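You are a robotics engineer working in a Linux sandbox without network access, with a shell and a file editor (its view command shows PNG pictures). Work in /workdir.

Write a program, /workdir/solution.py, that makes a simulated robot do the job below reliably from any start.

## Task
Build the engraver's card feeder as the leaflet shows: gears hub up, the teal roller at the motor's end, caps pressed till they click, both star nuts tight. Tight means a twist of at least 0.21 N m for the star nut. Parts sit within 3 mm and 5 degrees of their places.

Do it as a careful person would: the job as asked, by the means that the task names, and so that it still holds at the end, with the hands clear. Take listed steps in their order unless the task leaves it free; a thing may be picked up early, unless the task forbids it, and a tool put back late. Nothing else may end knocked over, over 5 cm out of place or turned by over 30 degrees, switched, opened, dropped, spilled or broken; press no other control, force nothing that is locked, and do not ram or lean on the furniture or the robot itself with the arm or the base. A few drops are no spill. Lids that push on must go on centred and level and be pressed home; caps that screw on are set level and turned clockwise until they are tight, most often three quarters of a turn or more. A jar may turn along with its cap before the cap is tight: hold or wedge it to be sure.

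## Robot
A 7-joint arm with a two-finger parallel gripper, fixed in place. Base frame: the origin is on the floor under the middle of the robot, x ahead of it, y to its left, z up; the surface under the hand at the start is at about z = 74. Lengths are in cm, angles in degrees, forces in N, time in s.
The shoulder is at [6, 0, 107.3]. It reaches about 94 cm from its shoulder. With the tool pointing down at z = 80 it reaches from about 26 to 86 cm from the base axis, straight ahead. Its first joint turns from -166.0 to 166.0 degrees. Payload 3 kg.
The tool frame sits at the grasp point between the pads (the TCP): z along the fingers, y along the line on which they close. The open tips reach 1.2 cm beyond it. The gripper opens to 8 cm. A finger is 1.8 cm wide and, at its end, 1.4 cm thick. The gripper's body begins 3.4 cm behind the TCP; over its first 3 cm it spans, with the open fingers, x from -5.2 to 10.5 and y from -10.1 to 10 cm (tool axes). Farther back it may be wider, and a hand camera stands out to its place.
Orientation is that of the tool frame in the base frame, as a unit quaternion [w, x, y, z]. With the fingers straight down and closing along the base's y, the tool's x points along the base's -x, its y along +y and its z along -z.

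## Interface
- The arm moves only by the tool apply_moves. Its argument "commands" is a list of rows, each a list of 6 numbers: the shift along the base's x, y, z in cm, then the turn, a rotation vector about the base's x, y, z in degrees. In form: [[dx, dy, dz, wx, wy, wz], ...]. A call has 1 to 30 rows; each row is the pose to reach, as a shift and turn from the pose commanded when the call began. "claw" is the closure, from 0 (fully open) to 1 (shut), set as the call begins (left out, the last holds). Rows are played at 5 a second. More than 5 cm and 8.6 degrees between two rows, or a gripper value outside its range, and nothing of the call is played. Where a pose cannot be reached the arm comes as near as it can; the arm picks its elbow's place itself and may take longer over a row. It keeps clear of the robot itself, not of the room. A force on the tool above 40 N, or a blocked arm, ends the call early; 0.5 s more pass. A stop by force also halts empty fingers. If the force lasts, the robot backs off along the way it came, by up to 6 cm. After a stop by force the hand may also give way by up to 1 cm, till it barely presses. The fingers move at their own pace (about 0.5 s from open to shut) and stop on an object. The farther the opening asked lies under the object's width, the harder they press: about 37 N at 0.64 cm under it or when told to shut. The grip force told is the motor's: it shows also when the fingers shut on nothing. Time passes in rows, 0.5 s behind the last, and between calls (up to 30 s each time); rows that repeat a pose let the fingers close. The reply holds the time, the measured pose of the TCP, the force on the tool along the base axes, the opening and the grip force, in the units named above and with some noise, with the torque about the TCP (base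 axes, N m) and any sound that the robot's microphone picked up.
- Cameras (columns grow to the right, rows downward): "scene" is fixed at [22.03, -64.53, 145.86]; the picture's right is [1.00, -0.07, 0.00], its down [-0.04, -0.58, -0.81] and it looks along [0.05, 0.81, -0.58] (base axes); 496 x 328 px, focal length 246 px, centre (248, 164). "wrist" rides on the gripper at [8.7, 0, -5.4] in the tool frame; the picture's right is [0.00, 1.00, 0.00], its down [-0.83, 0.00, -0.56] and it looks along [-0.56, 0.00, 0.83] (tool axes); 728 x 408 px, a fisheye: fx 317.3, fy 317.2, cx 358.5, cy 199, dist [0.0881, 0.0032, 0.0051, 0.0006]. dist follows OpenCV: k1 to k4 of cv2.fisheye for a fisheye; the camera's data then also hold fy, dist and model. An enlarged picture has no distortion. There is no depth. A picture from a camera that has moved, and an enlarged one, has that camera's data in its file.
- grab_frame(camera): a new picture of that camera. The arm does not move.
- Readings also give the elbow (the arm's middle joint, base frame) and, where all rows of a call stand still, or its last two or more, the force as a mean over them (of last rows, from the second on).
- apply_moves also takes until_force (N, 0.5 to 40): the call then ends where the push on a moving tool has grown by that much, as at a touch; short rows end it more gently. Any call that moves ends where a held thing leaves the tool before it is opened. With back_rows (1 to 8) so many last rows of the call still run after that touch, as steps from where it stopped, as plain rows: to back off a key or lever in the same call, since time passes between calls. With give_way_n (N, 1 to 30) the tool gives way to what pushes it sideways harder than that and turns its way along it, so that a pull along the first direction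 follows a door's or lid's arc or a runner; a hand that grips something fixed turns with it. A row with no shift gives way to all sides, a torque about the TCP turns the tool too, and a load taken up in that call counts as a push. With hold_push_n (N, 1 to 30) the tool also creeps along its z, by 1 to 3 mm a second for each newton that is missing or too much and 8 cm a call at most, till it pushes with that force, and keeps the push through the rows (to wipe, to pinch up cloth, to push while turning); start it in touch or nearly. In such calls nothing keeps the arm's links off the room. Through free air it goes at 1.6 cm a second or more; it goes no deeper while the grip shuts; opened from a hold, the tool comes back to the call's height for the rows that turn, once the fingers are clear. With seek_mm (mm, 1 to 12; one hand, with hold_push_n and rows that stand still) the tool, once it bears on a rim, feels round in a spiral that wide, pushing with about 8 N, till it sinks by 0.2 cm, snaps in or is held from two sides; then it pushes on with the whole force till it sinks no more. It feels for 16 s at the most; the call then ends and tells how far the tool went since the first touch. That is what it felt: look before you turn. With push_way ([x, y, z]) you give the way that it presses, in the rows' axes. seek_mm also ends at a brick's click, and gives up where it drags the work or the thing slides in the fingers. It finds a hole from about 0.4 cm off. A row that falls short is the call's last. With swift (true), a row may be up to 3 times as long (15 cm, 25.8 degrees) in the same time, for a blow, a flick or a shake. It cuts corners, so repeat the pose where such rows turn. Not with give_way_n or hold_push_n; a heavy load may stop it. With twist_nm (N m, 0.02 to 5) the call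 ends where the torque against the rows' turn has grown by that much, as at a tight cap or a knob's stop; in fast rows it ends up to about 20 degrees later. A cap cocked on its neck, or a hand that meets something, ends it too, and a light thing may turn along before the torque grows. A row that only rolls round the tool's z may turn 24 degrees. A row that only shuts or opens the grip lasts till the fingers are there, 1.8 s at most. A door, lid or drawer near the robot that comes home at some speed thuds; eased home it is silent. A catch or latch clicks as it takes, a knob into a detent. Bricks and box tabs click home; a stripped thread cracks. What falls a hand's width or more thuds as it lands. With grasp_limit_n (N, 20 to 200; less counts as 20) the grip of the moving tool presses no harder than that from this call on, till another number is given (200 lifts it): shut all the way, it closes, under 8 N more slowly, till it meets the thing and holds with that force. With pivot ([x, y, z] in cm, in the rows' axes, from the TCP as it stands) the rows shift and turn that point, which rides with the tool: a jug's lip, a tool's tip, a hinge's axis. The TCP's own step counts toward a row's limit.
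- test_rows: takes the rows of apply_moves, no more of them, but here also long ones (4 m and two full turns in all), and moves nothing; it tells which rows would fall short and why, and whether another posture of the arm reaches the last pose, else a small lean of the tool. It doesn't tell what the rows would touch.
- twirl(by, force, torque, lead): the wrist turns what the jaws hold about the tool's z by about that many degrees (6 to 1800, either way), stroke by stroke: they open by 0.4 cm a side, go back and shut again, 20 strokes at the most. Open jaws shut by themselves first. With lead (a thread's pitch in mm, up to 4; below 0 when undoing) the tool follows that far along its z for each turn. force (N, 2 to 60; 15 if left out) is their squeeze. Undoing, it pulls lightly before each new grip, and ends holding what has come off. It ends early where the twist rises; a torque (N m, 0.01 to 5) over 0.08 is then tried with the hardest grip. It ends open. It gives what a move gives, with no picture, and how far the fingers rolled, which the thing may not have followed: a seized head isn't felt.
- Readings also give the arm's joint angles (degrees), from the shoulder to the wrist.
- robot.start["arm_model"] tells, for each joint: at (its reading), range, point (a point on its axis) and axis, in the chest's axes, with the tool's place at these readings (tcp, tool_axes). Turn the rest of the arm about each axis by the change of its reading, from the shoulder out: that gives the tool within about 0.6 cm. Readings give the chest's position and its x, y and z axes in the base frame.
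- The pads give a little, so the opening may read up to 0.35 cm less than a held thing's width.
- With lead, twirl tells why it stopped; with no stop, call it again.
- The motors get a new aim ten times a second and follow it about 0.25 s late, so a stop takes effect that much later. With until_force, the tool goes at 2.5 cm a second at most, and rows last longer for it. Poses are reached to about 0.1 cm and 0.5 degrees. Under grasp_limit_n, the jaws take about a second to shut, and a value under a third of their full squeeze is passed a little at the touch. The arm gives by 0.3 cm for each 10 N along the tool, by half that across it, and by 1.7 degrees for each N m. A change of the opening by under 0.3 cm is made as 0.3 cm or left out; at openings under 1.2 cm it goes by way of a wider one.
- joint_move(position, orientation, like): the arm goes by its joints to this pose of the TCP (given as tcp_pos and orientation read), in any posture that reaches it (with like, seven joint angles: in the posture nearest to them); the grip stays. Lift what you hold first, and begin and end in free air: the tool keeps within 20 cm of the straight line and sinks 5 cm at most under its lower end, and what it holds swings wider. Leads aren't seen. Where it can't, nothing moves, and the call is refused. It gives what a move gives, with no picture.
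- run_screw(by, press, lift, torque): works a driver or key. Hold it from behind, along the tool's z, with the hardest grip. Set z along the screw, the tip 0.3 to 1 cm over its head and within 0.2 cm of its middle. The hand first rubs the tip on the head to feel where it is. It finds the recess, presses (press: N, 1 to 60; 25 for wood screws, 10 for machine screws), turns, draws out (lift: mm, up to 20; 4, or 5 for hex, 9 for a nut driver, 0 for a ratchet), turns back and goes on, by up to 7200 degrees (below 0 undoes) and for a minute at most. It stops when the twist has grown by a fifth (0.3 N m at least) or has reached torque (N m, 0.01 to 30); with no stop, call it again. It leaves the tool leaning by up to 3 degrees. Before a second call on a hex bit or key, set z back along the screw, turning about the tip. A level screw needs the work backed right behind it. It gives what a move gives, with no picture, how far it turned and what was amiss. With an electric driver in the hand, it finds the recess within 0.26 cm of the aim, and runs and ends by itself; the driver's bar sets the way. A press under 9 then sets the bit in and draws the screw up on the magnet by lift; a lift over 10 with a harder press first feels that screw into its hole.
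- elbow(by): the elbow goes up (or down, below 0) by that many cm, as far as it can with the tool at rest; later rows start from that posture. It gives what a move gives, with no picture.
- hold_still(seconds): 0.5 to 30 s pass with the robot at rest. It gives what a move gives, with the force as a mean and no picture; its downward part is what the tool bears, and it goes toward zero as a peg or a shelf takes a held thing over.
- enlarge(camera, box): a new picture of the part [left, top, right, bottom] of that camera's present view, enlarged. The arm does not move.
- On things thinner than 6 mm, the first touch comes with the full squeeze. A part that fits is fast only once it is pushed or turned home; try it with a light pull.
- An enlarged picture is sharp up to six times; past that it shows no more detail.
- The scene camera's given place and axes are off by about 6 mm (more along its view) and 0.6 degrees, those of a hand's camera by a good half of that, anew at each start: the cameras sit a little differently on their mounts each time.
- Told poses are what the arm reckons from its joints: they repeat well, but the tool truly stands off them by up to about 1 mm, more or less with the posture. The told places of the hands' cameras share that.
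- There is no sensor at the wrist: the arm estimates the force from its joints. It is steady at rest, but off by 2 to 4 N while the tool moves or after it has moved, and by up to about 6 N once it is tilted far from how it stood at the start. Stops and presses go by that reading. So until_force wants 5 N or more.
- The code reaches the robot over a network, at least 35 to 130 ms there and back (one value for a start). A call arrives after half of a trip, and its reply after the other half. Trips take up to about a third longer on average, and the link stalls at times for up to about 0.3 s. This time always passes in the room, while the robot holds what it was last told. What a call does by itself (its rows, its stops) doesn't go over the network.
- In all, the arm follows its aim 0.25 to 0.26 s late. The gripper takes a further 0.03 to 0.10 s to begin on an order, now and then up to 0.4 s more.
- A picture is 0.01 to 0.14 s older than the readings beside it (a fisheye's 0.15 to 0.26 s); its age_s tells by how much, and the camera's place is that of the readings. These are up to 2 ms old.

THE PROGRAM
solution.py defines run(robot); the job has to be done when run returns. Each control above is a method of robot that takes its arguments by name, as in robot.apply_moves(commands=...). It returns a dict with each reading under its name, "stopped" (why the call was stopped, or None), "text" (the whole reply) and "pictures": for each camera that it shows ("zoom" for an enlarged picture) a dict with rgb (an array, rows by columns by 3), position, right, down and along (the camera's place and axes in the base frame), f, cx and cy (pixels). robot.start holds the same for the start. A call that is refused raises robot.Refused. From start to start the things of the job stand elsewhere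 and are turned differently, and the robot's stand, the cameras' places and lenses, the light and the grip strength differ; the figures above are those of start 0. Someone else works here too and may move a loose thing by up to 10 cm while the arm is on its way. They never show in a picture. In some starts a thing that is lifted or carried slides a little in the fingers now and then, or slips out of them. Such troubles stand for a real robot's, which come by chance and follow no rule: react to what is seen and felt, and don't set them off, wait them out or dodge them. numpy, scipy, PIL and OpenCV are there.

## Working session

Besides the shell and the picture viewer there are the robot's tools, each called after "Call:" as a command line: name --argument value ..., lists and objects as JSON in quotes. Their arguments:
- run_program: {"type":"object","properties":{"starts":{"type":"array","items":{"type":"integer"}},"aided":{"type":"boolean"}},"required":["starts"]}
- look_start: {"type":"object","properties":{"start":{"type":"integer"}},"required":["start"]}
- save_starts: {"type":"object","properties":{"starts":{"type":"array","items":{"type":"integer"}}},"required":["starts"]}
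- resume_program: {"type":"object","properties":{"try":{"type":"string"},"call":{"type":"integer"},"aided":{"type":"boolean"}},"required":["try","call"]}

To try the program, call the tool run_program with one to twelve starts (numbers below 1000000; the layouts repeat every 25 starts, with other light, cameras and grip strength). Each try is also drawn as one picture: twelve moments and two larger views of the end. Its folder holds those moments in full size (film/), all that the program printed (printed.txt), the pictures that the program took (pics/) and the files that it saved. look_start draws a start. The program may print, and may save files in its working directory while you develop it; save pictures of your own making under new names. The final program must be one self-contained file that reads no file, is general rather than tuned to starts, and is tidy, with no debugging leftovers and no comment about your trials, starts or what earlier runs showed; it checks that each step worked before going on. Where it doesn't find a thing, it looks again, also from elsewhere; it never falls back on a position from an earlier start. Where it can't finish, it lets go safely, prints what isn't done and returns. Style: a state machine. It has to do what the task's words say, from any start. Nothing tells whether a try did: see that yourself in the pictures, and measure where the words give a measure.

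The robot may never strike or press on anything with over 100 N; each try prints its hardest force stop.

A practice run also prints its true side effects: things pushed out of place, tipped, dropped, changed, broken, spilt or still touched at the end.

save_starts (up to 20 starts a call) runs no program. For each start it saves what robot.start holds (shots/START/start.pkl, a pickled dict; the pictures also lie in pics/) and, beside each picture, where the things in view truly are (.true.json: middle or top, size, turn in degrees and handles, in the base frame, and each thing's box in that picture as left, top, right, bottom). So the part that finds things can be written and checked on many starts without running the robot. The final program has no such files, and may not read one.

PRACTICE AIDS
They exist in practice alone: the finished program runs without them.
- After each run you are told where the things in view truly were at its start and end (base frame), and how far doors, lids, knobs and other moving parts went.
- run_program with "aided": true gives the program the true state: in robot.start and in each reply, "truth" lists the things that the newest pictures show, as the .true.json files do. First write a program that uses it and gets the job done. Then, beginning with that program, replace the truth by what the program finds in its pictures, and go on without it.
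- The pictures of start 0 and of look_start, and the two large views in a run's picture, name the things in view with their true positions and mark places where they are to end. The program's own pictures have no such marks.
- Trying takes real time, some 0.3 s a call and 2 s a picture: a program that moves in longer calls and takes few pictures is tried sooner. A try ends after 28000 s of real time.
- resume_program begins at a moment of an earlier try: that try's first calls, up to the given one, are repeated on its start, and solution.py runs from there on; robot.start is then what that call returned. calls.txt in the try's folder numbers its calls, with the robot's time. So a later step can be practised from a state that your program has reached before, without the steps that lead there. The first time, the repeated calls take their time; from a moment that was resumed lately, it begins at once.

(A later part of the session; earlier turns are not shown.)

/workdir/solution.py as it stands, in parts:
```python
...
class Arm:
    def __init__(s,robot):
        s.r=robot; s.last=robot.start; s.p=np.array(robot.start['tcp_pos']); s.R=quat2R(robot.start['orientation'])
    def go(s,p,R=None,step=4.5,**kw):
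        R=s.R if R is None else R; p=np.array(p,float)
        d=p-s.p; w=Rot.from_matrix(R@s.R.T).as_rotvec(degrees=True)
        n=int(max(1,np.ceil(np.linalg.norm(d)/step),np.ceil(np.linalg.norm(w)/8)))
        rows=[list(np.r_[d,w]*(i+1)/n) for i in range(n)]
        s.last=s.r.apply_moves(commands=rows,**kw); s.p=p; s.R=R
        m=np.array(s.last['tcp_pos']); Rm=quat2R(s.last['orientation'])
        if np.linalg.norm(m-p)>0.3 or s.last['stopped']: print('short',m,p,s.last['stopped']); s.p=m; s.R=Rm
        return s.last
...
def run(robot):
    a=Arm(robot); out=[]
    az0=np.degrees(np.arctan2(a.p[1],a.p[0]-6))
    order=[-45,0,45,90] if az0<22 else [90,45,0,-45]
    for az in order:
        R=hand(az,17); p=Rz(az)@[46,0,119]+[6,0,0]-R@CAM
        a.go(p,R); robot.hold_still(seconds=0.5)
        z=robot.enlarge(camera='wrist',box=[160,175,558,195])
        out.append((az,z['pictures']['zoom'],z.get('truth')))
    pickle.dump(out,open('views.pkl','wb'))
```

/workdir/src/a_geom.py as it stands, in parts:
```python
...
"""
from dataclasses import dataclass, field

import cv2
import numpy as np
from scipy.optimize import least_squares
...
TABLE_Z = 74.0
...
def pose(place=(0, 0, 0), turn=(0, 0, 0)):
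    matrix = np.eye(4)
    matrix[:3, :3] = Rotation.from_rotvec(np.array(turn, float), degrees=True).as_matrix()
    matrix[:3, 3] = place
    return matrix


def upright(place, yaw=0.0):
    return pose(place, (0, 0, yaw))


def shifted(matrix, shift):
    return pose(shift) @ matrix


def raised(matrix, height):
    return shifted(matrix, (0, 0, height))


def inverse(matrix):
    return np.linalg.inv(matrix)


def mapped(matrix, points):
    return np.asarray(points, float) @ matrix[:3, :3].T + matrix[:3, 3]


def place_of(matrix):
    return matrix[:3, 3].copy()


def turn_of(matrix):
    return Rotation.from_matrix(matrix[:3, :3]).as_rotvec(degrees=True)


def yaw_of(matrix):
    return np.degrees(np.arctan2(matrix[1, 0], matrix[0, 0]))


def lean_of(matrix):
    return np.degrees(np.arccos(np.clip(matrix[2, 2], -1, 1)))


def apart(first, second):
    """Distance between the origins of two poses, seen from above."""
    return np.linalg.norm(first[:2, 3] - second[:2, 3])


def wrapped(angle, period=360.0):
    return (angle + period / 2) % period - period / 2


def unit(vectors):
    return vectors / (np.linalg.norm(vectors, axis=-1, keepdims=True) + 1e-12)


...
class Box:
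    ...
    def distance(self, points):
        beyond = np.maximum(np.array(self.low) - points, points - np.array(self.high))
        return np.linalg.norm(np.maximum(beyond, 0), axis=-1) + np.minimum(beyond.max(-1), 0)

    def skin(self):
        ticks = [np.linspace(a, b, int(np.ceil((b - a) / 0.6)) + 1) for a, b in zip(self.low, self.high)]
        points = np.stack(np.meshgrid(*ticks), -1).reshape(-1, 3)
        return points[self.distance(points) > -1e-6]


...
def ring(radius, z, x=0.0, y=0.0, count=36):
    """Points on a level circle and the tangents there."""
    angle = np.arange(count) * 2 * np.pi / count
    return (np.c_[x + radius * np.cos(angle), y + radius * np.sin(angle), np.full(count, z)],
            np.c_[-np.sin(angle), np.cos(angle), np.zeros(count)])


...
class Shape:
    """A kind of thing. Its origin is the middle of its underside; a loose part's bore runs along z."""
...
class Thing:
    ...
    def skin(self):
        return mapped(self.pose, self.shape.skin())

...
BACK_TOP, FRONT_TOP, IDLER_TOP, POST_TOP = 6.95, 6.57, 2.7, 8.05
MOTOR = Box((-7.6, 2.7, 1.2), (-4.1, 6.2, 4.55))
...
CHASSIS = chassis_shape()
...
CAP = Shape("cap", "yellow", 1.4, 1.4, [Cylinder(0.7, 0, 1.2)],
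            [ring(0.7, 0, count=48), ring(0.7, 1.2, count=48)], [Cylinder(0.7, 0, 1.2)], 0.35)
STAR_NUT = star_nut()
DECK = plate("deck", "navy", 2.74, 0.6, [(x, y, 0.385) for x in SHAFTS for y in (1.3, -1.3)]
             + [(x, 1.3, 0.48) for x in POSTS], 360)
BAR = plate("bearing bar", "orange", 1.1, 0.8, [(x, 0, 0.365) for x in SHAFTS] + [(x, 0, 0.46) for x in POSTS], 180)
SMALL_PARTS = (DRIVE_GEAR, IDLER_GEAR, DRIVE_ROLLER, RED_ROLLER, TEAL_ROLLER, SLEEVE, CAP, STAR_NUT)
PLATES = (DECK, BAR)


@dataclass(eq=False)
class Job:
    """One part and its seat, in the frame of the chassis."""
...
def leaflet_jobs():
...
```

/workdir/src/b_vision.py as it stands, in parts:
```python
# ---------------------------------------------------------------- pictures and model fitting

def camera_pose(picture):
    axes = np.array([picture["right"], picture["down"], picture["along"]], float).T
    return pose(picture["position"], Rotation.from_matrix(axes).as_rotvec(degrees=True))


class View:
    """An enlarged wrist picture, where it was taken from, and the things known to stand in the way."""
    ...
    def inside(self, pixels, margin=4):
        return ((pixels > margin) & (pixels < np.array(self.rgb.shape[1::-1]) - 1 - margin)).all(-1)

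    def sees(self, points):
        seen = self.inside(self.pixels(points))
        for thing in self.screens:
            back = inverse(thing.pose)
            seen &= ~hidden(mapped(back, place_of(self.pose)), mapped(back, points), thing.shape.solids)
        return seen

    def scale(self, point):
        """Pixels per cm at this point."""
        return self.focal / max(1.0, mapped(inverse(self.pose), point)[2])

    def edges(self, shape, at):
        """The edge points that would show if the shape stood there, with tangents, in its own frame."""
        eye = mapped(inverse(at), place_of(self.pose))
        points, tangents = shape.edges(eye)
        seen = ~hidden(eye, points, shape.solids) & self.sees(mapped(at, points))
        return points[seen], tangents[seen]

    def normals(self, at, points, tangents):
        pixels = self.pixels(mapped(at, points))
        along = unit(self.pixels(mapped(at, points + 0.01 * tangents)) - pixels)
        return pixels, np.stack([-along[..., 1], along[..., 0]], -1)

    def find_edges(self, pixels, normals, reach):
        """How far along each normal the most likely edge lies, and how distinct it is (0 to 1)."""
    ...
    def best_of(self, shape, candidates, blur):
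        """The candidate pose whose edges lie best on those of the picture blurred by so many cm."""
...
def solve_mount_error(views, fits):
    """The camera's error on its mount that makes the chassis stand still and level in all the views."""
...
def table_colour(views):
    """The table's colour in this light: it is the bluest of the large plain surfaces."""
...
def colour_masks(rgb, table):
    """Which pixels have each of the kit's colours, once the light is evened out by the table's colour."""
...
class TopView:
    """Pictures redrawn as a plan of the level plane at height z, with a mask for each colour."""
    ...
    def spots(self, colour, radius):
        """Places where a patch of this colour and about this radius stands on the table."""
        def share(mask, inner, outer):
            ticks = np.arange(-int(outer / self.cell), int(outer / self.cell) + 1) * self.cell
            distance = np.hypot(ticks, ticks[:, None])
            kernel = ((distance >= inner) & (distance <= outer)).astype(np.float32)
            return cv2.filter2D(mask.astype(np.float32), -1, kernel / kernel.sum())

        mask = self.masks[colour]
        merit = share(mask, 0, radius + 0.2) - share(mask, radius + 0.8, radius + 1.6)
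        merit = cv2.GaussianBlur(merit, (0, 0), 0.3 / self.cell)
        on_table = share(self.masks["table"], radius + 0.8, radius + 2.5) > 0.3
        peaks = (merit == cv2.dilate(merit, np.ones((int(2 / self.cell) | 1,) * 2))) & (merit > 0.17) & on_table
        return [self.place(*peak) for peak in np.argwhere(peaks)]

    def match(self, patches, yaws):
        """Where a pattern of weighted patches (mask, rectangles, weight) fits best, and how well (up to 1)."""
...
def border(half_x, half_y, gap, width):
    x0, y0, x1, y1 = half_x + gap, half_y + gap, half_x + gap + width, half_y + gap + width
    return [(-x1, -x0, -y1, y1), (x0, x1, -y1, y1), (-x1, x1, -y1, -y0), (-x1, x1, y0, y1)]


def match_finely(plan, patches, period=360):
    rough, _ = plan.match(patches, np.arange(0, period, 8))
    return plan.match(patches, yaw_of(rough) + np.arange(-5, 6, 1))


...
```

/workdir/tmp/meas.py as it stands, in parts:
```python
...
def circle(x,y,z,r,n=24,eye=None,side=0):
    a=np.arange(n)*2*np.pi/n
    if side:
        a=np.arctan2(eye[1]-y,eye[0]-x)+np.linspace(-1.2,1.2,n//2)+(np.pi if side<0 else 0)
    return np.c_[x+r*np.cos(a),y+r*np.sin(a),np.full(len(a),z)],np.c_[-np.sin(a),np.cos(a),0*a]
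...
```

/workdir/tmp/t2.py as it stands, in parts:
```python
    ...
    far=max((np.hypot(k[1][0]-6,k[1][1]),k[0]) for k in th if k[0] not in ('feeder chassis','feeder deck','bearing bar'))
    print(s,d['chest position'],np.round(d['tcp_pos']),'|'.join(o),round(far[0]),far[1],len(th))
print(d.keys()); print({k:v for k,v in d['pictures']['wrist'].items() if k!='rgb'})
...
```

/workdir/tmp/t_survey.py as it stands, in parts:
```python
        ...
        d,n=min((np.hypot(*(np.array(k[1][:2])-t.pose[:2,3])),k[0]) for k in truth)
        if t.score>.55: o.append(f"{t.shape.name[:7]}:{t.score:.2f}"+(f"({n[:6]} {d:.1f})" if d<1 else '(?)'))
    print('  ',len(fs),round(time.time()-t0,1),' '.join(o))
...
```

View /workdir/tmp/a.png

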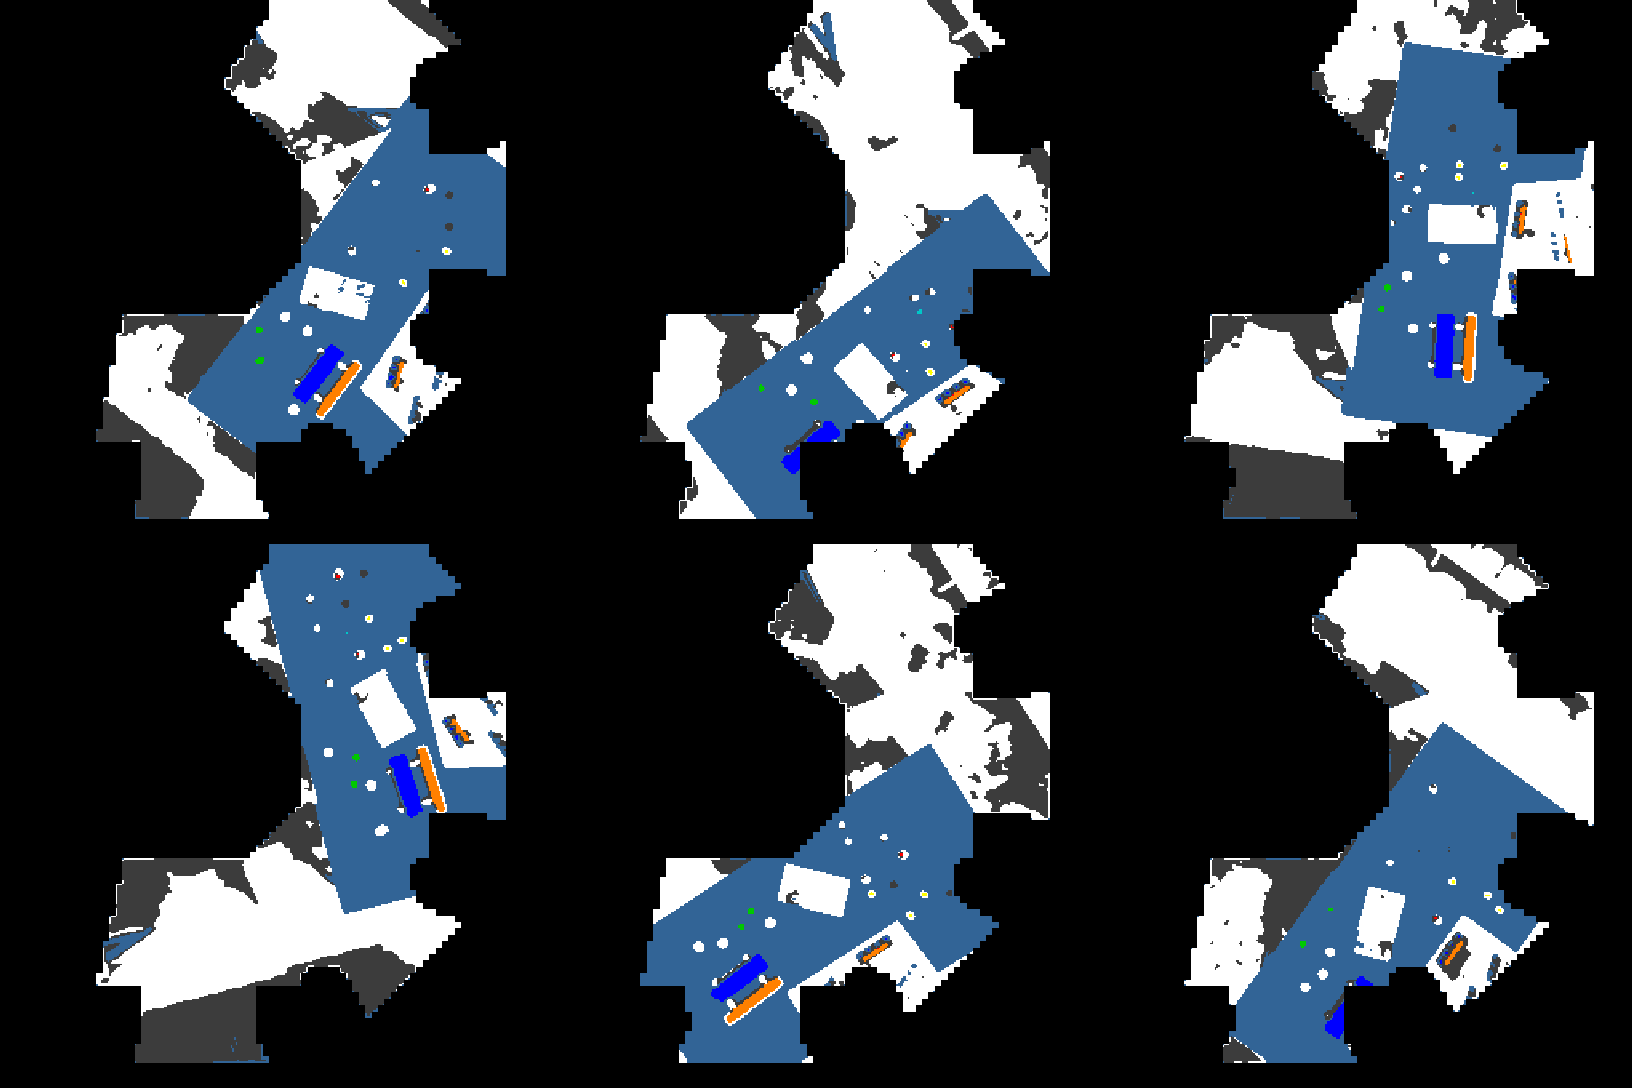

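```bash
cd /workdir
python3 - <<'E'
s=open('/workdir/src/a_geom.py').read()
s=s.replace('''    def skin(self):
        return np.concatenate([solid.skin() for solid in self.solids])
''','''    @cached_property
    def skin(self):
        return np.concatenate([solid.skin() for solid in self.solids])
''')
s=s.replace("mapped(self.pose, self.shape.skin())","mapped(self.pose, self.shape.skin)")
s=s.replace("from dataclasses import dataclass, field\n","from dataclasses import dataclass, field\nfrom enum import Enum, auto\nfrom functools import cached_property, lru_cache\n")
s=s.replace('''PLATES = (DECK, BAR)
''','''PLATES = (DECK, BAR)
REST = Shape("rest", "pale", 1.4, 12.6, [Box((x - 0.6, -4.7, 0), (x + 0.6, 10.7, 1.4)) for x in (-5.7, 5.7)], [])
LEAFLET = Shape("leaflet", "pale", 0.4, 43, [Box((0, -21.5, 0), (31.5, 21.5, 0.4))], [])
LEAFLET_SLOPE = 59.0
''')
open('/workdir/src/a_geom.py','w').write(s)

s=open('/workdir/src/b_vision.py').read()
a=s.index('def match_finely'); 
s=s[:a]+'''def match_finely(plan, patches, first_yaw, last_yaw):
    rough, _ = plan.match(patches, np.arange(first_yaw, last_yaw, 8))
    return plan.match(patches, yaw_of(rough) + np.arange(-5, 6, 1))


def spot_chassis(views, table, middle, half):
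    plan = TopView(views, table, middle, half, 0.5, TABLE_Z + 1.2)
    solid = plan.seen & ~plan.masks["table"]
    motor = (MOTOR.low[0], MOTOR.high[0], MOTOR.low[1], MOTOR.high[1])
    patches = [(solid, [(-11, 11, -6.2, 6.2)], 1.0), (plan.masks["table"], border(11, 6.2, 0.2, 1.5), 1.0),
               (plan.masks["dark"], [motor], 0.3), (plan.masks["pale"], [(-2, 11, 2.5, 6.2)], 0.3)]
    at, merit = match_finely(plan, patches, 0, 360)
    return Thing(CHASSIS, raised(at, TABLE_Z - plan.z), merit) if merit > 0.65 else None


def spot_leaflet(views, table, middle, outward):
    """The leaflet near this place, facing about against the outward direction."""
    plan = TopView(views, table, middle, 45, 0.5, TABLE_Z + 0.7)
    bare = plan.masks["table"]
    patches = [(plan.masks["pale"], [(0, 2.5, -21, 21)], 1.0), (bare, [(-2.5, -0.2, -21, 21)], 1.0),
               (bare, [(-1, 1.5, -25, -22)], 0.4), (bare, [(-1, 1.5, 22, 25)], 0.4)]
    at, merit = match_finely(plan, patches, outward - 56, outward + 57)
    return Thing(LEAFLET, raised(at, TABLE_Z - plan.z) @ pose(turn=(0, -LEAFLET_SLOPE, 0)), merit) if merit > 0.76 else None


def spot_plate(plan, shape):
    mask, half = plan.masks[shape.colour], shape.width / 2
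    if mask.sum() * plan.cell ** 2 < 8 * shape.width:
        return None
    patches = [(mask, [(-10.2, 10.2, -half, half)], 1.0), (mask, border(10.2, half, 0.2, 1.2), -1.0)]
    at, merit = match_finely(plan, patches, 0, 180)
    return Thing(shape, raised(at, -shape.height), merit) if merit > 0.6 else None


def fit_flat(view, shape, near, span, spread):
    """Fits a large thing that lies level within span (cm) of a pose."""
    for step, turns in ((span / 4, (-3, -1.5, 0, 1.5, 3)), (span / 12, (-0.6, 0, 0.6))):
        near = view.best_of(shape, [near @ upright((x, y, 0), turn) for x, y in grid(4 * step, 4 * step, step)
                                    for turn in turns], 0.6 * step)
    return view.fit(shape, near, spread, 0.12)


def find_plate(views, table, shape, middle, half):
    """The deck or the bar, on its rest or on the table, whichever way round it lies."""
    found = []
    for height in (REST.height, 0.0):
        spot = spot_plate(TopView(views, table, middle, half, 0.4, TABLE_Z + height + shape.height), shape)
        if spot:
            view = max(views, key=lambda v: v.sees(spot.skin()).mean() * v.scale(spot.middle()) ** 0.1)
            found += [fit_flat(view, shape, spot.pose @ upright((0, 0, 0), turn), 1.0, (1, 1, 0.1, 0.3, 0.3, 5))
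                      for turn in range(0, 360, 540 - shape.period)]
    return max((thing for thing in found if thing.score > 0.5), key=lambda thing: thing.score, default=None)


def colour_share(view, masks, thing):
    """How much of the side of the thing that faces the camera has the colour it should have."""
    if thing.shape.colour == "metal":
        return 1.0
    body = thing.shape.solids[0]
    points = np.concatenate([ring(0.85 * body.radius, z)[0] for z in (body.bottom, body.top)])
    pixels = view.pixels(mapped(thing.pose, points))
    column, row = pixels[view.inside(pixels)].astype(int).T
    return float(np.mean(masks[thing.shape.colour][row, column])) if len(row) else 0.0


def fit_standing(view, shape, place, reach=1.0):
    """Fits a small part that stands upright on the table near this place."""
    for step, span in ((0.2, reach), (0.05, 0.15)):
        yaws = np.arange(0, shape.period, 10) if shape.period else [0]
        at = view.best_of(shape, [upright((place[0] + x, place[1] + y, TABLE_Z), yaw)
                                  for x, y in grid(span, span, step) for yaw in yaws], 0.6 * step)
        place = place_of(at)
    return view.fit(shape, at, (1, 1, 0.07, 0.1, 0.1, 10 if shape.period else 0.01), 0.08)


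def find_small_parts(view, table, middle, half):
    plan = TopView([view], table, middle, half, 0.15, TABLE_Z + 1.2)
    masks = colour_masks(view.rgb, table)
    found = []
    for shape in sorted(SMALL_PARTS, key=lambda shape: shape.colour == "metal"):
        for spot in plan.spots(shape.colour, shape.width / 2):
            if all(apart(pose(spot), thing.pose) > 1.5 or thing.score < 0.9 for thing in found):
                thing = fit_standing(view, shape, spot)
                thing.score *= min(1.0, colour_share(view, masks, thing) / 0.6)
                if thing.score > 0.72 and view.sees(thing.skin()).mean() > 0.5:
                    found.append(thing)
    return distinct(found)


def distinct(things):
    """The best seen of the things that share a place."""
    kept = []
    for thing in sorted(things, key=lambda thing: -thing.score):
        if all(apart(thing.pose, other.pose) > 1.5 for other in kept):
            kept.append(thing)
    return kept


def fit_held(view, shape, expected):
    """Fits the part between the jaws, where it may have slid or swung. Its y axis is the one they close along."""
    spread = (0.5, 0.04, 0.5, 0.3, 5, 0.5 if shape in PLATES else 8 if shape.period else 0.01)
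    best = view.fit(shape, expected, spread, 0.12)
    if best.score < 0.85:
        middle = pose((0, 0, shape.height / 2))
        for swing in (0, -7, 7, -15, 15, -25, 25):
            swung = expected @ middle @ pose(turn=(0, swing, 0)) @ inverse(middle)
            at = view.best_of(shape, [swung @ pose((x, 0, z)) for x, z in grid(1.0, 0.8, 0.1)], 0.06)
            best = max(best, view.fit(shape, at, spread, 0.12), key=lambda thing: thing.score)
            if best.score > 0.85:
                break
    return best
'''
s=s.replace("on_table = share(self.masks[\"table\"], radius + 0.8, radius + 2.5) > 0.3","on_table = share(self.masks[\"table\"], radius + 0.8, radius + 2.5) > 0.4")
open('/workdir/src/b_vision.py','w').write(s)
E
cat > src/c_arm.py <<'E'
# ---------------------------------------------------------------- the hand and the room it needs

SHOULDER = np.array([6.0, 0.0, 107.3])
TIP = 1.2                        # finger tips beyond the TCP
FULL_OPENING = 8.0
TWISTS = (-88.0, 182.0)          # headings against the arm's azimuth that the last joint allows


def hand(place, heading, pitch=0.0):
    """A tool pose with the fingers down. At heading 0 the camera is on the -x side; a positive pitch lifts it."""
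    return upright(place, heading) @ pose(turn=(0, 180 + pitch, 0))


def heading_of(tool):
    return np.degrees(np.arctan2(-tool[0, 1], tool[1, 1]))


def azimuth_of(place):
    return np.degrees(np.arctan2(place[1] - SHOULDER[1], place[0] - SHOULDER[0]))


def radius_of(place):
    return np.linalg.norm(place[:2] - SHOULDER[:2])


def polar(radius, azimuth, z):
    return np.r_[SHOULDER[:2] + radius * np.array([np.cos(np.radians(azimuth)), np.sin(np.radians(azimuth))]), z]


def twist_of(tool):
    return wrapped(heading_of(tool) - azimuth_of(place_of(tool)) - np.mean(TWISTS)) + np.mean(TWISTS)


def reachable(tool):
    along = tool[:3, 2]
    to_shoulder = SHOULDER - (place_of(tool) - 21.04 * along)
    stretch = np.linalg.norm(to_shoulder - 8.8 * unit(to_shoulder - (to_shoulder @ along) * along))
    return stretch < 70.7 and radius_of(place_of(tool)) > 27 and TWISTS[0] <= twist_of(tool) <= TWISTS[1]


@lru_cache(maxsize=None)
def fingers(opening):
    inner = opening / 2
    layers = ((0.93, 1.4, -0.9, TIP), (1.0, 2.0, -1.7, -0.9), (1.07, 2.65, -3.4, -1.7))
    boxes = [Box((-half, low, top), (half, low + thick, bottom))
             for half, thick, top, bottom in layers for low in (inner, -inner - thick)]
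    return Shape("fingers", "dark", 0, opening, boxes, [])


HAND_BODY = [Box((-2.2, -10.2, -6), (2.2, 10.2, -3.4)), Box((-3.2, -10.2, -13), (3.2, 10.2, -6)),
             Box((-5.2, -1.7, -13), (-2, 1.7, -4.3)), Box((2, -2.6, -13), (10.6, 2.6, -4.7)),
             Box((-6, -6, -26), (6, 6, -13))]


def clearance(tool, solids, points):
    """The least distance from solids that ride with the tool to the points."""
    local = mapped(inverse(tool), points)
    local = local[(np.abs(local[:, :2]) < 24).all(1)]
    return min(solid.distance(local).min(initial=9.0) for solid in solids)


def lowest(tool, solids):
    """The height of the lowest corner of boxes that ride with the tool."""
    up = tool[2, :3]
    return tool[2, 3] + min(np.minimum(up * box.low, up * box.high).sum() for box in solids)


def between(start, end, share):
    """A pose on the way from start to end, which leads round the robot and within the wrist's range."""
    ends = [(radius_of(place_of(p)), azimuth_of(place_of(p)), p[2, 3], twist_of(p)) for p in (start, end)]
    radius, azimuth, z, twist = np.array(ends[0]) + share * np.subtract(ends[1], ends[0])
    first, last = (upright((0, 0, 0), -heading_of(p)) @ shifted(p, -place_of(p)) for p in (start, end))
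    return upright(polar(radius, azimuth, z), azimuth + twist) @ pose(turn=share * turn_of(last @ inverse(first))) @ first


def in_steps(corners, step, turn_step=7.5):
    """The poses along the corners, evenly spaced by at most the two steps, without the first."""
    costs = [max(np.linalg.norm(place_of(b) - place_of(a)) / step, np.linalg.norm(turn_of(b @ inverse(a))) / turn_step, 1e-6)
             for a, b in zip(corners, corners[1:])]
    marks = np.r_[0, np.cumsum(costs)]
    poses = []
    for mark in np.linspace(0, marks[-1], int(np.ceil(marks[-1])) + 1)[1:]:
        index = min(np.searchsorted(marks, mark) - 1, len(costs) - 1)
        a, b, share = corners[index], corners[index + 1], (mark - marks[index]) / costs[index]
        poses.append(pose(place_of(a) + share * (place_of(b) - place_of(a)), share * turn_of(b @ inverse(a)))
                     @ shifted(a, -place_of(a)))
    return poses


class Arm:
    """The robot's controls, in terms of tool poses."""

    def __init__(self, robot):
        self.robot = robot
        self.note(robot.start)
        self.lens = robot.start["pictures"]["wrist"]
        self.mount = inverse(self.tool) @ camera_pose(self.lens)
        self.mount_error = np.eye(4)

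    def note(self, reply):
        w, x, y, z = reply["orientation"]
        self.tool = pose(reply["tcp_pos"], Rotation.from_quat([x, y, z, w]).as_rotvec(degrees=True))
        self.opening = reply["width"]
        self.reply = reply
        return reply

    def follow(self, path, **options):
        """Plays the poses as rows. Tells whether the tool got to the last one."""
        for first in range(0, len(path), 22):
            chunk = path[first:first + 22]
            rows = [[*(place_of(p) - place_of(self.tool)), *turn_of(p @ inverse(self.tool))] for p in chunk]
            self.note(self.robot.apply_moves(commands=[[float(v) for v in row] for row in rows], **options))
            left = chunk[-1] @ inverse(self.tool)
            if self.reply["stopped"] or np.linalg.norm(place_of(chunk[-1]) - place_of(self.tool)) > 1.5 or np.linalg.norm(turn_of(left)) > 3:
                return False
        return True

    def move(self, target, step=3.0, **options):
        return self.follow(in_steps([self.tool, target], step), **options)

    def settle(self, target):
        """Corrects what a move has left over."""
        for _ in range(3):
            if np.linalg.norm(place_of(target) - place_of(self.tool)) < 0.02 and np.linalg.norm(turn_of(target @ inverse(self.tool))) < 0.15:
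                break
            self.move(target)

    def jaws(self, opening, **options):
        self.follow([self.tool], claw=float(np.clip(1 - opening / FULL_OPENING, 0, 1)), **options)

    def aimed(self, point, distance, heading, pitch=0.0):
        """The tool pose that puts the point in the middle of the camera's view, at this distance."""
        tool = hand((0, 0, 0), heading, pitch)
        return shifted(tool, point - mapped(tool @ self.mount, (0, 0, distance)))

    def look(self, points, screens=()):
        """An enlarged picture that just takes in the points."""
        self.note(self.robot.hold_still(seconds=0.5))
        local = mapped(inverse(self.tool @ self.mount), points)
        flat = np.clip(local[:, :2] / np.maximum(local[:, 2:], 1.0), (-0.8, -0.75), (0.8, 0.75))
        middle, half = (flat.min(0) + flat.max(0)) / 2, max(np.ptp(flat, axis=0).max() / 2, 0.17)
        lens = self.lens
        matrix = np.array([[lens["f"], 0, lens["cx"]], [0, lens["fy"], lens["cy"]], [0, 0, 1]], float)
        ends = cv2.fisheye.distortPoints(np.array([[middle - (half, 0), middle + (half, 0)]]), matrix, np.array(lens["dist"], float))[0]
        row = np.clip(ends[:, 1].mean(), 10, lens["rgb"].shape[0] - 11)
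        reply = self.robot.enlarge(camera="wrist", box=[int(ends[0, 0]), int(row - 8), int(ends[1, 0]), int(row + 8)])
        own = Thing(fingers(round(self.opening, 1)), self.tool)
        return View(reply["pictures"]["zoom"], self.mount_error, [own, *screens])


# ---------------------------------------------------------------- what is on the bench, and ways past it

@dataclass(eq=False)
class Hold:
    """A part between the jaws, and its pose in the tool's frame."""
    shape: Shape
    local: np.ndarray

    def solids(self):
        corners = mapped(self.local, self.shape.skin)
        return [Box(tuple(corners.min(0)), tuple(corners.max(0)))]

    def tool_for(self, at):
        return at @ inverse(self.local)


class Bench:
    def __init__(self):
        self.chassis = self.leaflet = self.rest = None
        self.loose = []          # things that lie on the table
        self.fitted = []         # jobs whose parts sit on the chassis

    def seat(self, job):
        return self.chassis.pose @ pose((job.x, job.y, job.z))

    def on_chassis(self):
        return [Thing(job.shape, self.seat(job)) for job in self.fitted]

    def fixtures(self):
        return [thing for thing in (self.chassis, self.leaflet) if thing]

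    def obstacles(self, but=None, near=None, within=25.0):
        things = self.fixtures() + ([self.rest] if self.rest else []) + self.on_chassis() + self.loose
        points = np.concatenate([np.zeros((0, 3))] + [thing.skin() for thing in things if thing is not but])
        return points if near is None else points[np.linalg.norm(points[:, :2] - near[:2], axis=1) < within]

    def route(self, start, end, solids, but=None):
        """Corners of a way from start to end that passes over whatever stands between."""
        points = self.obstacles(but)
        length = np.linalg.norm(place_of(end) - place_of(start)) / 2 + abs(twist_of(end) - twist_of(start)) / 7
        way = [between(start, end, share) for share in np.linspace(0, 1, int(length) + 3)]
        margin = min(1.5, max(0.3, min(clearance(p, solids, points) for p in (start, end)) - 0.1))
        lifts = [next((lift for lift in np.arange(0, 30.0) if clearance(raised(p, lift), solids, points) > margin), 30.0)
                 for p in way[1:-1]]
        steps = np.abs(np.arange(len(way))[:, None] - np.arange(1, len(way) - 1))
        lifts = np.maximum((np.array(lifts) - 1.5 * np.maximum(steps - 1, 0)).max(1), 0)
        return [start] + [raised(p, lift) for p, lift in zip(way, lifts)] + [end]

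    def grasps(self, thing):
        """Tool poses in which the jaws can take the thing where it lies, the best first."""
        shape, place = thing.shape, place_of(thing.pose)
        points = self.obstacles(thing, place, 30)
        solids = fingers(gap_for(shape)).solids + HAND_BODY
        headings = yaw_of(thing.pose) + np.arange(0, 360, min(shape.period, 180) or 10)
        offsets = (2.8, -2.8, 7.9, -7.9) if shape in PLATES else (0.0,)
        options = []
        for pitch in (0, -7, 7, -14, 14, -21, 21, -28, 28, 36):
            for heading in headings:
                for offset in offsets:
                    tool = hand(mapped(thing.pose, (offset, 0, shape.grip_z + TIP)), heading, pitch)
                    tool = raised(tool, max(0.0, TABLE_Z + 0.18 - lowest(tool, solids[:2])))
                    if reachable(tool) and lowest(tool, HAND_BODY) > TABLE_Z + 0.7:
                        room = min(clearance(raised(tool, lift), solids, points) for lift in (0, 2))
                        cost = abs(pitch) / 7 + abs(offset) / 3 + abs(twist_of(tool) - 20) / 150 - 2 * min(room, 1.2)
                        options += [(cost, tool)] if room > 0.1 else []
            if len(options) > 12:
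                break
        return [tool for _, tool in sorted(options, key=lambda option: option[0])]

    def placing(self, job, hold):
        """The best pose for the held part on its pin, as near to its seat as the hand allows, or None."""
        seat = self.seat(job)
        points = self.obstacles(None, place_of(seat))
        solids = fingers(round(job.shape.width + RELEASE_GAP, 1)).solids + HAND_BODY
        needs_seat = job.shape in (CAP, STAR_NUT)
        heights = [0.0] if needs_seat else np.arange(0, job.pin_top - job.z - 0.45, 0.15)
        options = []
        for turn in range(0, 360, job.shape.period if job.shape in PLATES else 5):
            at = seat @ upright((0, 0, 0), turn)
            tool = hold.tool_for(at)
            if not (reachable(tool) and reachable(raised(tool, 8))):
                continue
            for height in heights:
                room = clearance(raised(tool, height), solids, points)
                if room > 0.2:
                    cost = 0.3 * height - 2 * min(room, 0.6) + (abs(twist_of(tool) - 40) / 200) ** 2
                    options.append((cost, raised(at, height)))
                if room > 0.6 or room < height - heights[-1]:
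                    break
        return min(options, key=lambda option: option[0])[1] if options else None


RELEASE_GAP = 0.6


def gap_for(shape):
    """The opening with which the jaws come down round a part."""
    return round(min(shape.width + 1.4, FULL_OPENING), 1)
E
cat > src/d_main.py <<'E'
# ---------------------------------------------------------------- the job

class State(Enum):
    SURVEY = auto()
    CALIBRATE = auto()
    CHOOSE = auto()
    GRASP = auto()
    CARRY = auto()
    THREAD = auto()
    CHECK = auto()
    FINISH = auto()


class Builder:
    def __init__(self, robot):
        self.arm, self.bench = Arm(robot), Bench()
        self.todo = leaflet_jobs()
        self.part = self.hold = self.target = None

    @property
    def job(self):
        return self.todo[0]

    def run(self):
        state = State.SURVEY
        while state:
            state = getattr(self, state.name.lower())()

    def travel(self, target, opening=None, but=None):
        width = self.arm.opening if opening is None else max(opening, self.arm.opening)
        solids = fingers(round(width, 1)).solids + HAND_BODY + (self.hold.solids() if self.hold else [])
        corners = self.bench.route(self.arm.tool, target, solids, but)
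        options = {} if opening is None else {"claw": 1 - opening / FULL_OPENING}
        return self.arm.follow(in_steps(corners, 3.0 if self.hold else 4.5), **options)

    def survey(self):
        azimuths = np.arange(-45, 106, 30)
        if azimuth_of(place_of(self.arm.tool)) > azimuths.mean():
            azimuths = azimuths[::-1]
        self.arm.move(raised(self.arm.tool, 113 - self.arm.tool[2, 3]))
        views = []
        for azimuth in azimuths:
            self.travel(hand(polar(48, azimuth, 113), azimuth))
            views.append(self.arm.look([polar(33, azimuth, TABLE_Z), polar(97, azimuth, TABLE_Z)]))
        self.views = views
        bench, table = self.bench, table_colour(views)
        bench.chassis = spot_chassis(views, table, (35, 15), 75)
        middle = place_of(bench.chassis.pose)
        bench.leaflet = spot_leaflet(views, table, middle, azimuth_of(middle))
        return State.CALIBRATE

    def calibrate(self):
        bench, arm = self.bench, self.arm
        views, fits = [], []
        for twist, pitch in ((-60, 10), (0, 28), (70, 10), (150, 20)):
            middle = mapped(bench.chassis.pose, (0, 0, 2.5))
            self.travel(arm.aimed(middle, 30, azimuth_of(middle) + twist, pitch))
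            view = arm.look(bench.chassis.skin())
            fit = fit_flat(view, CHASSIS, bench.chassis.pose, 1.4, (1, 1, 0.5, 0.5, 0.5, 5))
            views.append(view); fits.append(fit)
        arm.mount_error, bench.chassis.pose = solve_mount_error(views, fits)
        table = table_colour(self.views)
        found = []
        for view in self.views:
            view.pose = view.told @ arm.mount_error
            view.screens += bench.fixtures()
            found += find_small_parts(view, table, mapped(view.pose, (0, 0, 52)), 38)
        plates = [find_plate(self.views, table, shape, (35, 15), 80) for shape in PLATES]
        bench.loose = distinct(found) + [p for p in plates if p]
        if all(plates):
            side = np.sign(mapped(inverse(plates[0].pose), place_of(plates[1].pose))[1])
            bench.rest = Thing(REST, upright((*plates[0].pose[:2, 3], TABLE_Z), yaw_of(plates[0].pose) + 90 - 90 * side))
        return State.CHOOSE

    def choose(self):
        if not self.todo:
            return State.FINISH
        parts = [thing for thing in self.bench.loose if thing.shape is self.job.shape]
        self.part = min(parts, key=lambda thing: apart(thing.pose, self.bench.chassis.pose))
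        return State.GRASP

    def best_grasp(self, thing):
        grasps = self.bench.grasps(thing)
        return next((g for g in grasps[:8] if self.bench.placing(self.job, hold_in(g, thing)) is not None), grasps[0])

    def grasp(self):
        bench, arm, shape = self.bench, self.arm, self.job.shape
        grasp = self.best_grasp(self.part)
        middle = self.part.middle()
        self.travel(raised(grasp, 16 if shape in PLATES else 7), FULL_OPENING)
        half = 12 if shape in PLATES else 5
        view = arm.look(middle + ring(half, 0)[0], bench.fixtures())
        table = table_colour([view])
        if shape in PLATES:
            found = [thing for thing in [find_plate([view], table, shape, middle, 20)] if thing]
        else:
            found = find_small_parts(view, table, middle, 8)
        bench.loose = [thing for thing in bench.loose if all(apart(thing.pose, other.pose) > 1.5 for other in found)] + found
        self.part = min((thing for thing in found if thing.shape is shape), key=lambda thing: apart(thing.pose, self.part.pose))
        grasp = self.best_grasp(self.part)
        self.travel(raised(grasp, 3.5), gap_for(shape))
        arm.move(grasp, 0.8, until_force=12)
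        arm.jaws(0)
        self.hold = hold_in(arm.tool, self.part)
        bench.loose.remove(self.part)
        arm.move(raised(arm.tool, 3.5), 1.5)
        return State.CARRY

    def carry(self):
        bench, arm, job = self.bench, self.arm, self.job
        at = bench.placing(job, self.hold)
        over = raised(at, bench.chassis.pose[2, 3] + max(job.pin_top + 2, POST_TOP + 1) - at[2, 3])
        tool = self.hold.tool_for(over)
        if job.shape in PLATES:
            tool = raised(tool @ pose((0, 7, 0)), 4)
        self.travel(tool)
        held = Thing(job.shape, arm.tool @ self.hold.local)
        view = arm.look(bench.chassis.skin(), bench.on_chassis() + [held])
        fit = view.fit(CHASSIS, bench.chassis.pose, (1, 1, 0.05, 0.1, 0.1, 3), 0.15)
        bench.chassis.pose = fit.pose
        view = arm.look(held.skin())
        fit = fit_held(view, job.shape, held.pose)
        self.hold.local = inverse(arm.tool) @ fit.pose
        self.target = bench.placing(job, self.hold)
        return State.THREAD

    def thread(self):
        bench, arm, job = self.bench, self.arm, self.job
        end = self.hold.tool_for(self.target)
        entry = bench.chassis.pose[2, 3] + job.pin_top - self.target[2, 3]
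        self.travel(raised(end, entry + max(2, POST_TOP + 1 - job.pin_top)))
        arm.move(raised(end, entry + 0.4), 1.5, until_force=12)
        arm.settle(raised(end, entry + 0.4))
        arm.move(raised(end, max(entry - 0.5, 0.1)), 0.15, until_force=10)
        arm.move(raised(end, 0.1), 0.4, until_force=10)
        arm.jaws(job.shape.width + RELEASE_GAP)
        self.hold = None
        arm.move(raised(arm.tool, bench.chassis.pose[2, 3] + POST_TOP + 1.5 + TIP - arm.tool[2, 3]))
        return State.CHECK

    def check(self):
        bench, arm, job = self.bench, self.arm, self.job
        arm.jaws(FULL_OPENING)
        seated = Thing(job.shape, raised(self.target, bench.seat(job)[2, 3] - self.target[2, 3]))
        view = arm.look(np.r_[seated.skin(), seated.middle() + ring(3, 0)[0]], bench.on_chassis())
        view.fit(job.shape, seated.pose, (0.1, 0.1, 0.5, 2, 2, 0.01), 0.15)
        bench.fitted.append(self.todo.pop(0))
        return State.CHOOSE

    def finish(self):
        self.arm.move(raised(self.arm.tool, 10))


def hold_in(tool, thing):
    """How the thing sits once the jaws have closed on it and drawn it to their middle."""
    at = thing.pose
    turn = heading_of(tool) - yaw_of(at)
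    at = at @ upright((0, 0, 0), wrapped(turn, 180) if thing.shape in PLATES else turn)
    local = inverse(tool) @ at
    local[1, 3] = 0
    return Hold(thing.shape, local)


def run(robot):
    Builder(robot).run()
E
cat > tmp/dev.py <<'E'


# ================= dev
import pickle as _pk, time as _time
_N=[0]; _LAST=[None]; _B=[None]; _VERB=True
def _f(p): return f"[{p[0,3]:.2f} {p[1,3]:.2f} {p[2,3]:.2f}] yaw {yaw_of(p):.1f} lean {lean_of(p):.1f}"
_look=Arm.look
def look(self,points,screens=()):
    v=_look(self,points,screens); _N[0]+=1; v.n=_N[0]; return v
Arm.look=look
def _overlay(view,things,name):
    im=view.rgb[:,:,::-1].copy()
    for t in things:
        pts,tan=view.edges(t.shape,t.pose)
        if len(pts)==0: continue
        px,nm=view.normals(t.pose,pts,tan); off,w=view.find_edges(px,nm,3)
        for p,o,ww in zip(px,off,w): cv2.circle(im,(int(p[0]*16),int(p[1]*16)),20,(0,255,0) if ww>.5 and abs(o)<1.2 else (255,0,255),-1,cv2.LINE_AA,4)
    cv2.putText(im,f"{view.n} {name} "+" ".join(f"{t.score:.2f}" for t in things),(5,22),0,.7,(0,255,255),2)
    cv2.imwrite(f"ov_{view.n:03d}_{name}.jpg",im,[1,85])
_depth=[0]
def _wrap(fn,name):
    def w(*a,**k):
        _depth[0]+=1
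        try: r=fn(*a,**k)
        finally: _depth[0]-=1
        if _depth[0]==0:
            view=a[0][0] if isinstance(a[0],list) else a[0]
            ts=r if isinstance(r,list) else [r] if r else []
            if not isinstance(a[0],list) or len(a[0])==1: _overlay(view,ts,name)
            if name=='small': print(f"   v{view.n} small",", ".join(f"{t.shape.name[:7]} {t.score:.2f}" for t in ts))
            else:
                for t in ts:
                    b=_B[0]; rel=''
                    if name=='held': rel=' local '+str(np.round(place_of(inverse(b.arm.tool)@t.pose),3))+' exp '+str(np.round(place_of(inverse(b.arm.tool)@a[2]),3))
                    elif name=='fit': rel=' moved '+str(np.round(place_of(inverse(a[2])@t.pose),3))+str(np.round(turn_of(inverse(a[2])@t.pose),2))
                    print(f"   v{view.n} {name} {t.shape.name} {t.score:.2f} {_f(t.pose)}{rel}")
        return r
    return w
View.fit=_wrap(View.fit,'fit'); fit_flat=_wrap(fit_flat,'flat'); fit_held=_wrap(fit_held,'held'); find_small_parts=_wrap(find_small_parts,'small'); find_plate=_wrap(find_plate,'plate')
class _Spy:
    def __init__(s,r): s.r=r; s.start=r.start; s.Refused=r.Refused; s.n=0
    def __getattr__(s,name):
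        def call(**k):
            r=getattr(s.r,name)(**k); s.n+=1
            if name not in('enlarge','hold_still','grab_frame','test_rows'):
                known=('t','tcp_pos','orientation','contact_force','wrist_torque','width','grip_force','joint angles','elbow','chest position','chest axes','pictures','text','truth','stopped','arm_model')
                ex={a:b for a,b in r.items() if a not in known and 'joints allow' not in a}
                o={a:(round(b,2) if isinstance(b,float) else b) for a,b in k.items() if a!='commands'}
                if _VERB or ex or r['stopped']:
                    q=r['joint angles']
                    print(f"  c{s.n} t{r['t']:.0f} {name[:5]} {len(k.get('commands',[]))} {o} -> {r['tcp_pos']} F{r['contact_force']} w{r['width']} g{r['grip_force']} q3 {q[2]:.0f} q7 {q[6]:.0f}",r['stopped'] or '',ex or '')
            return r
        return call
def _snap(b,state,n):
    sh=lambda t:None if t is None else (t.shape.name,t.pose,t.score)
    d=dict(state=state.name,call=n,mount=b.arm.mount,err=b.arm.mount_error,lens={k:v for k,v in b.arm.lens.items() if k!='rgb'},chassis=sh(b.bench.chassis),leaflet=sh(b.bench.leaflet),rest=sh(b.bench.rest),loose=[sh(t) for t in b.bench.loose],done=len(b.bench.fitted),n=_N[0])
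    _pk.dump(d,open(f'snap_{n:04d}.pkl','wb'))
_RESUME=None; _STOP=99
def run(robot):
    spy=_Spy(robot); state=State.SURVEY
    if _RESUME:
        d=_pk.loads(bytes.fromhex(_RESUME)); S={s.name:s for s in (*SMALL_PARTS,*PLATES,CHASSIS,REST,LEAFLET)}
        un=lambda t:None if t is None else Thing(S[t[0]],t[1],t[2])
        spy.start=dict(robot.start,pictures={'wrist':dict(d['lens'],rgb=np.zeros((408,728,3)))}); spy.n=d['call']; _N[0]=d['n']
    b=Builder(spy); _B[0]=b
    if _RESUME:
        b.arm.mount=d['mount']; b.arm.mount_error=d['err']; b.bench.chassis=un(d['chassis']); b.bench.leaflet=un(d['leaflet']); b.bench.rest=un(d['rest']); b.bench.loose=[un(t) for t in d['loose']]
        b.bench.fitted=b.todo[:d['done']]; b.todo=b.todo[d['done']:]; state=State.CHOOSE
    while state:
        if state is State.CHOOSE:
            _snap(b,state,spy.n)
            if len(b.bench.fitted)>=_STOP: return
        print(f"{state.name} {b.job.shape.name if b.todo else ''} c{spy.n} cpu{_time.process_time():.0f}")
        prev=state; state=getattr(b,state.name.lower())()
        if prev is State.CALIBRATE:
            print('mount',np.round(place_of(b.arm.mount_error),3),np.round(turn_of(b.arm.mount_error),3),'chassis',_f(b.bench.chassis.pose),'leaflet',b.bench.leaflet and (_f(b.bench.leaflet.pose),b.bench.leaflet.score))
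            print('loose',[(t.shape.name,np.round(place_of(t.pose),1).tolist()) for t in b.bench.loose])
E
cat > build.sh <<'E'
#!/bin/bash
# ./build.sh            -> clean solution.py ;  ./build.sh dev ["python line" ...] -> with dev patch
cd /workdir
python3 - "$@" <<'P'
import sys
parts=[open(f'src/{n}.py').read().strip('\n') for n in ('a_geom','b_vision','c_arm','d_main')]
s='\n\n\n'.join(parts)+'\n'
if len(sys.argv)>1:
    s+=open('tmp/dev.py').read()
    for a in sys.argv[2:]:
        if a.endswith('.pkl'): s+=f"_RESUME='{open(a,'rb').read().hex()}'\n"
        elif a.endswith('.py'): s+=open(a).read()
        else: s+=a+'\n'
compile(s,'solution.py','exec'); open('solution.py','w').write(s)
P
E
chmod +x build.sh; ./build.sh dev "_STOP=6"; cat > tmp/t3.py <<'E'
import sys,time; sys.path.insert(0,'/workdir')
from solution import *
b=Bench(); b.chassis=Thing(CHASSIS,upright((42.4,33.8,74),-138))
for job in leaflet_jobs():
    t=Thing(job.shape,upright((60,0,75.4 if job.shape in PLATES else 74),-115)); b.loose=[t]
    t0=time.time(); g=b.grasps(t); t1=time.time(); h=hold_in(g[0],t); at=b.placing(job,h)
    if at is None: print(job.shape.name,None)
    else:
        tool=h.tool_for(at); print(job.shape.name,len(g),round(twist_of(g[0])),'height',round(at[2,3]-74-job.z,2),'rel',round(wrapped(heading_of(tool)+138)),'twist',round(twist_of(tool)),'room',round(clearance(tool,fingers(round(job.shape.width+.6,1)).solids+HAND_BODY,b.obstacles()),2),round(t1-t0,2),round(time.time()-t1,2))
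    b.fitted.append(job)
E
python3 tmp/t3.py
```

```text
drive gear 27 15 height 2.7 rel -130 twist 49 room 0.59 0.02 5.0
drive gear 27 15 height 1.5 rel -130 twist 48 room 0.6 0.02 3.99
drive gear 27 15 height 2.7 rel -130 twist 48 room 0.7 0.01 4.72
idler gear 27 15 height 0.45 rel -180 twist -2 room 0.3 0.01 0.79
idler gear 27 15 height 1.05 rel -180 twist -2 room 0.34 0.01 0.81
deck 16 62 height 0.3 rel -180 twist -3 room 0.44 0.01 0.05
drive roller 27 15 height 0.0 rel -130 twist 49 room 0.67 0.01 3.3
drive roller 27 15 height 0.0 rel -130 twist 48 room 0.7 0.01 1.98
drive roller 27 15 height 0.0 rel -130 twist 48 room 0.7 0.01 3.62
spacer sleeve 27 15 height 0.0 rel -155 twist 24 room 0.7 0.01 2.23
spacer sleeve 27 15 height 0.0 rel -155 twist 23 room 0.7 0.01 2.28
teal roller 27 15 height 0.0 rel -90 twist 86 room 0.67 0.02 3.3
red roller 27 15 height 0.0 rel -90 twist 85 room 0.67 0.01 3.21
red roller 27 15 height 0.0 rel -90 twist 85 room 0.67 0.01 3.26
cap 27 15 height 0.0 rel -115 twist 61 room 0.55 0.01 0.22
cap 27 15 height 0.0 rel -115 twist 60 room 0.55 0.01 0.22
cap 27 15 height 0.0 rel -115 twist 60 room 0.55 0.01 0.22
bearing bar 16 62 height -0.0 rel -180 twist -2 room 0.87 0.01 0.01
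star nut 16 5 height -0.0 rel -160 twist 19 room 0.61 0.01 0.24
star nut 16 5 height -0.0 rel -160 twist 18 room 0.61 0.01 0.24
```

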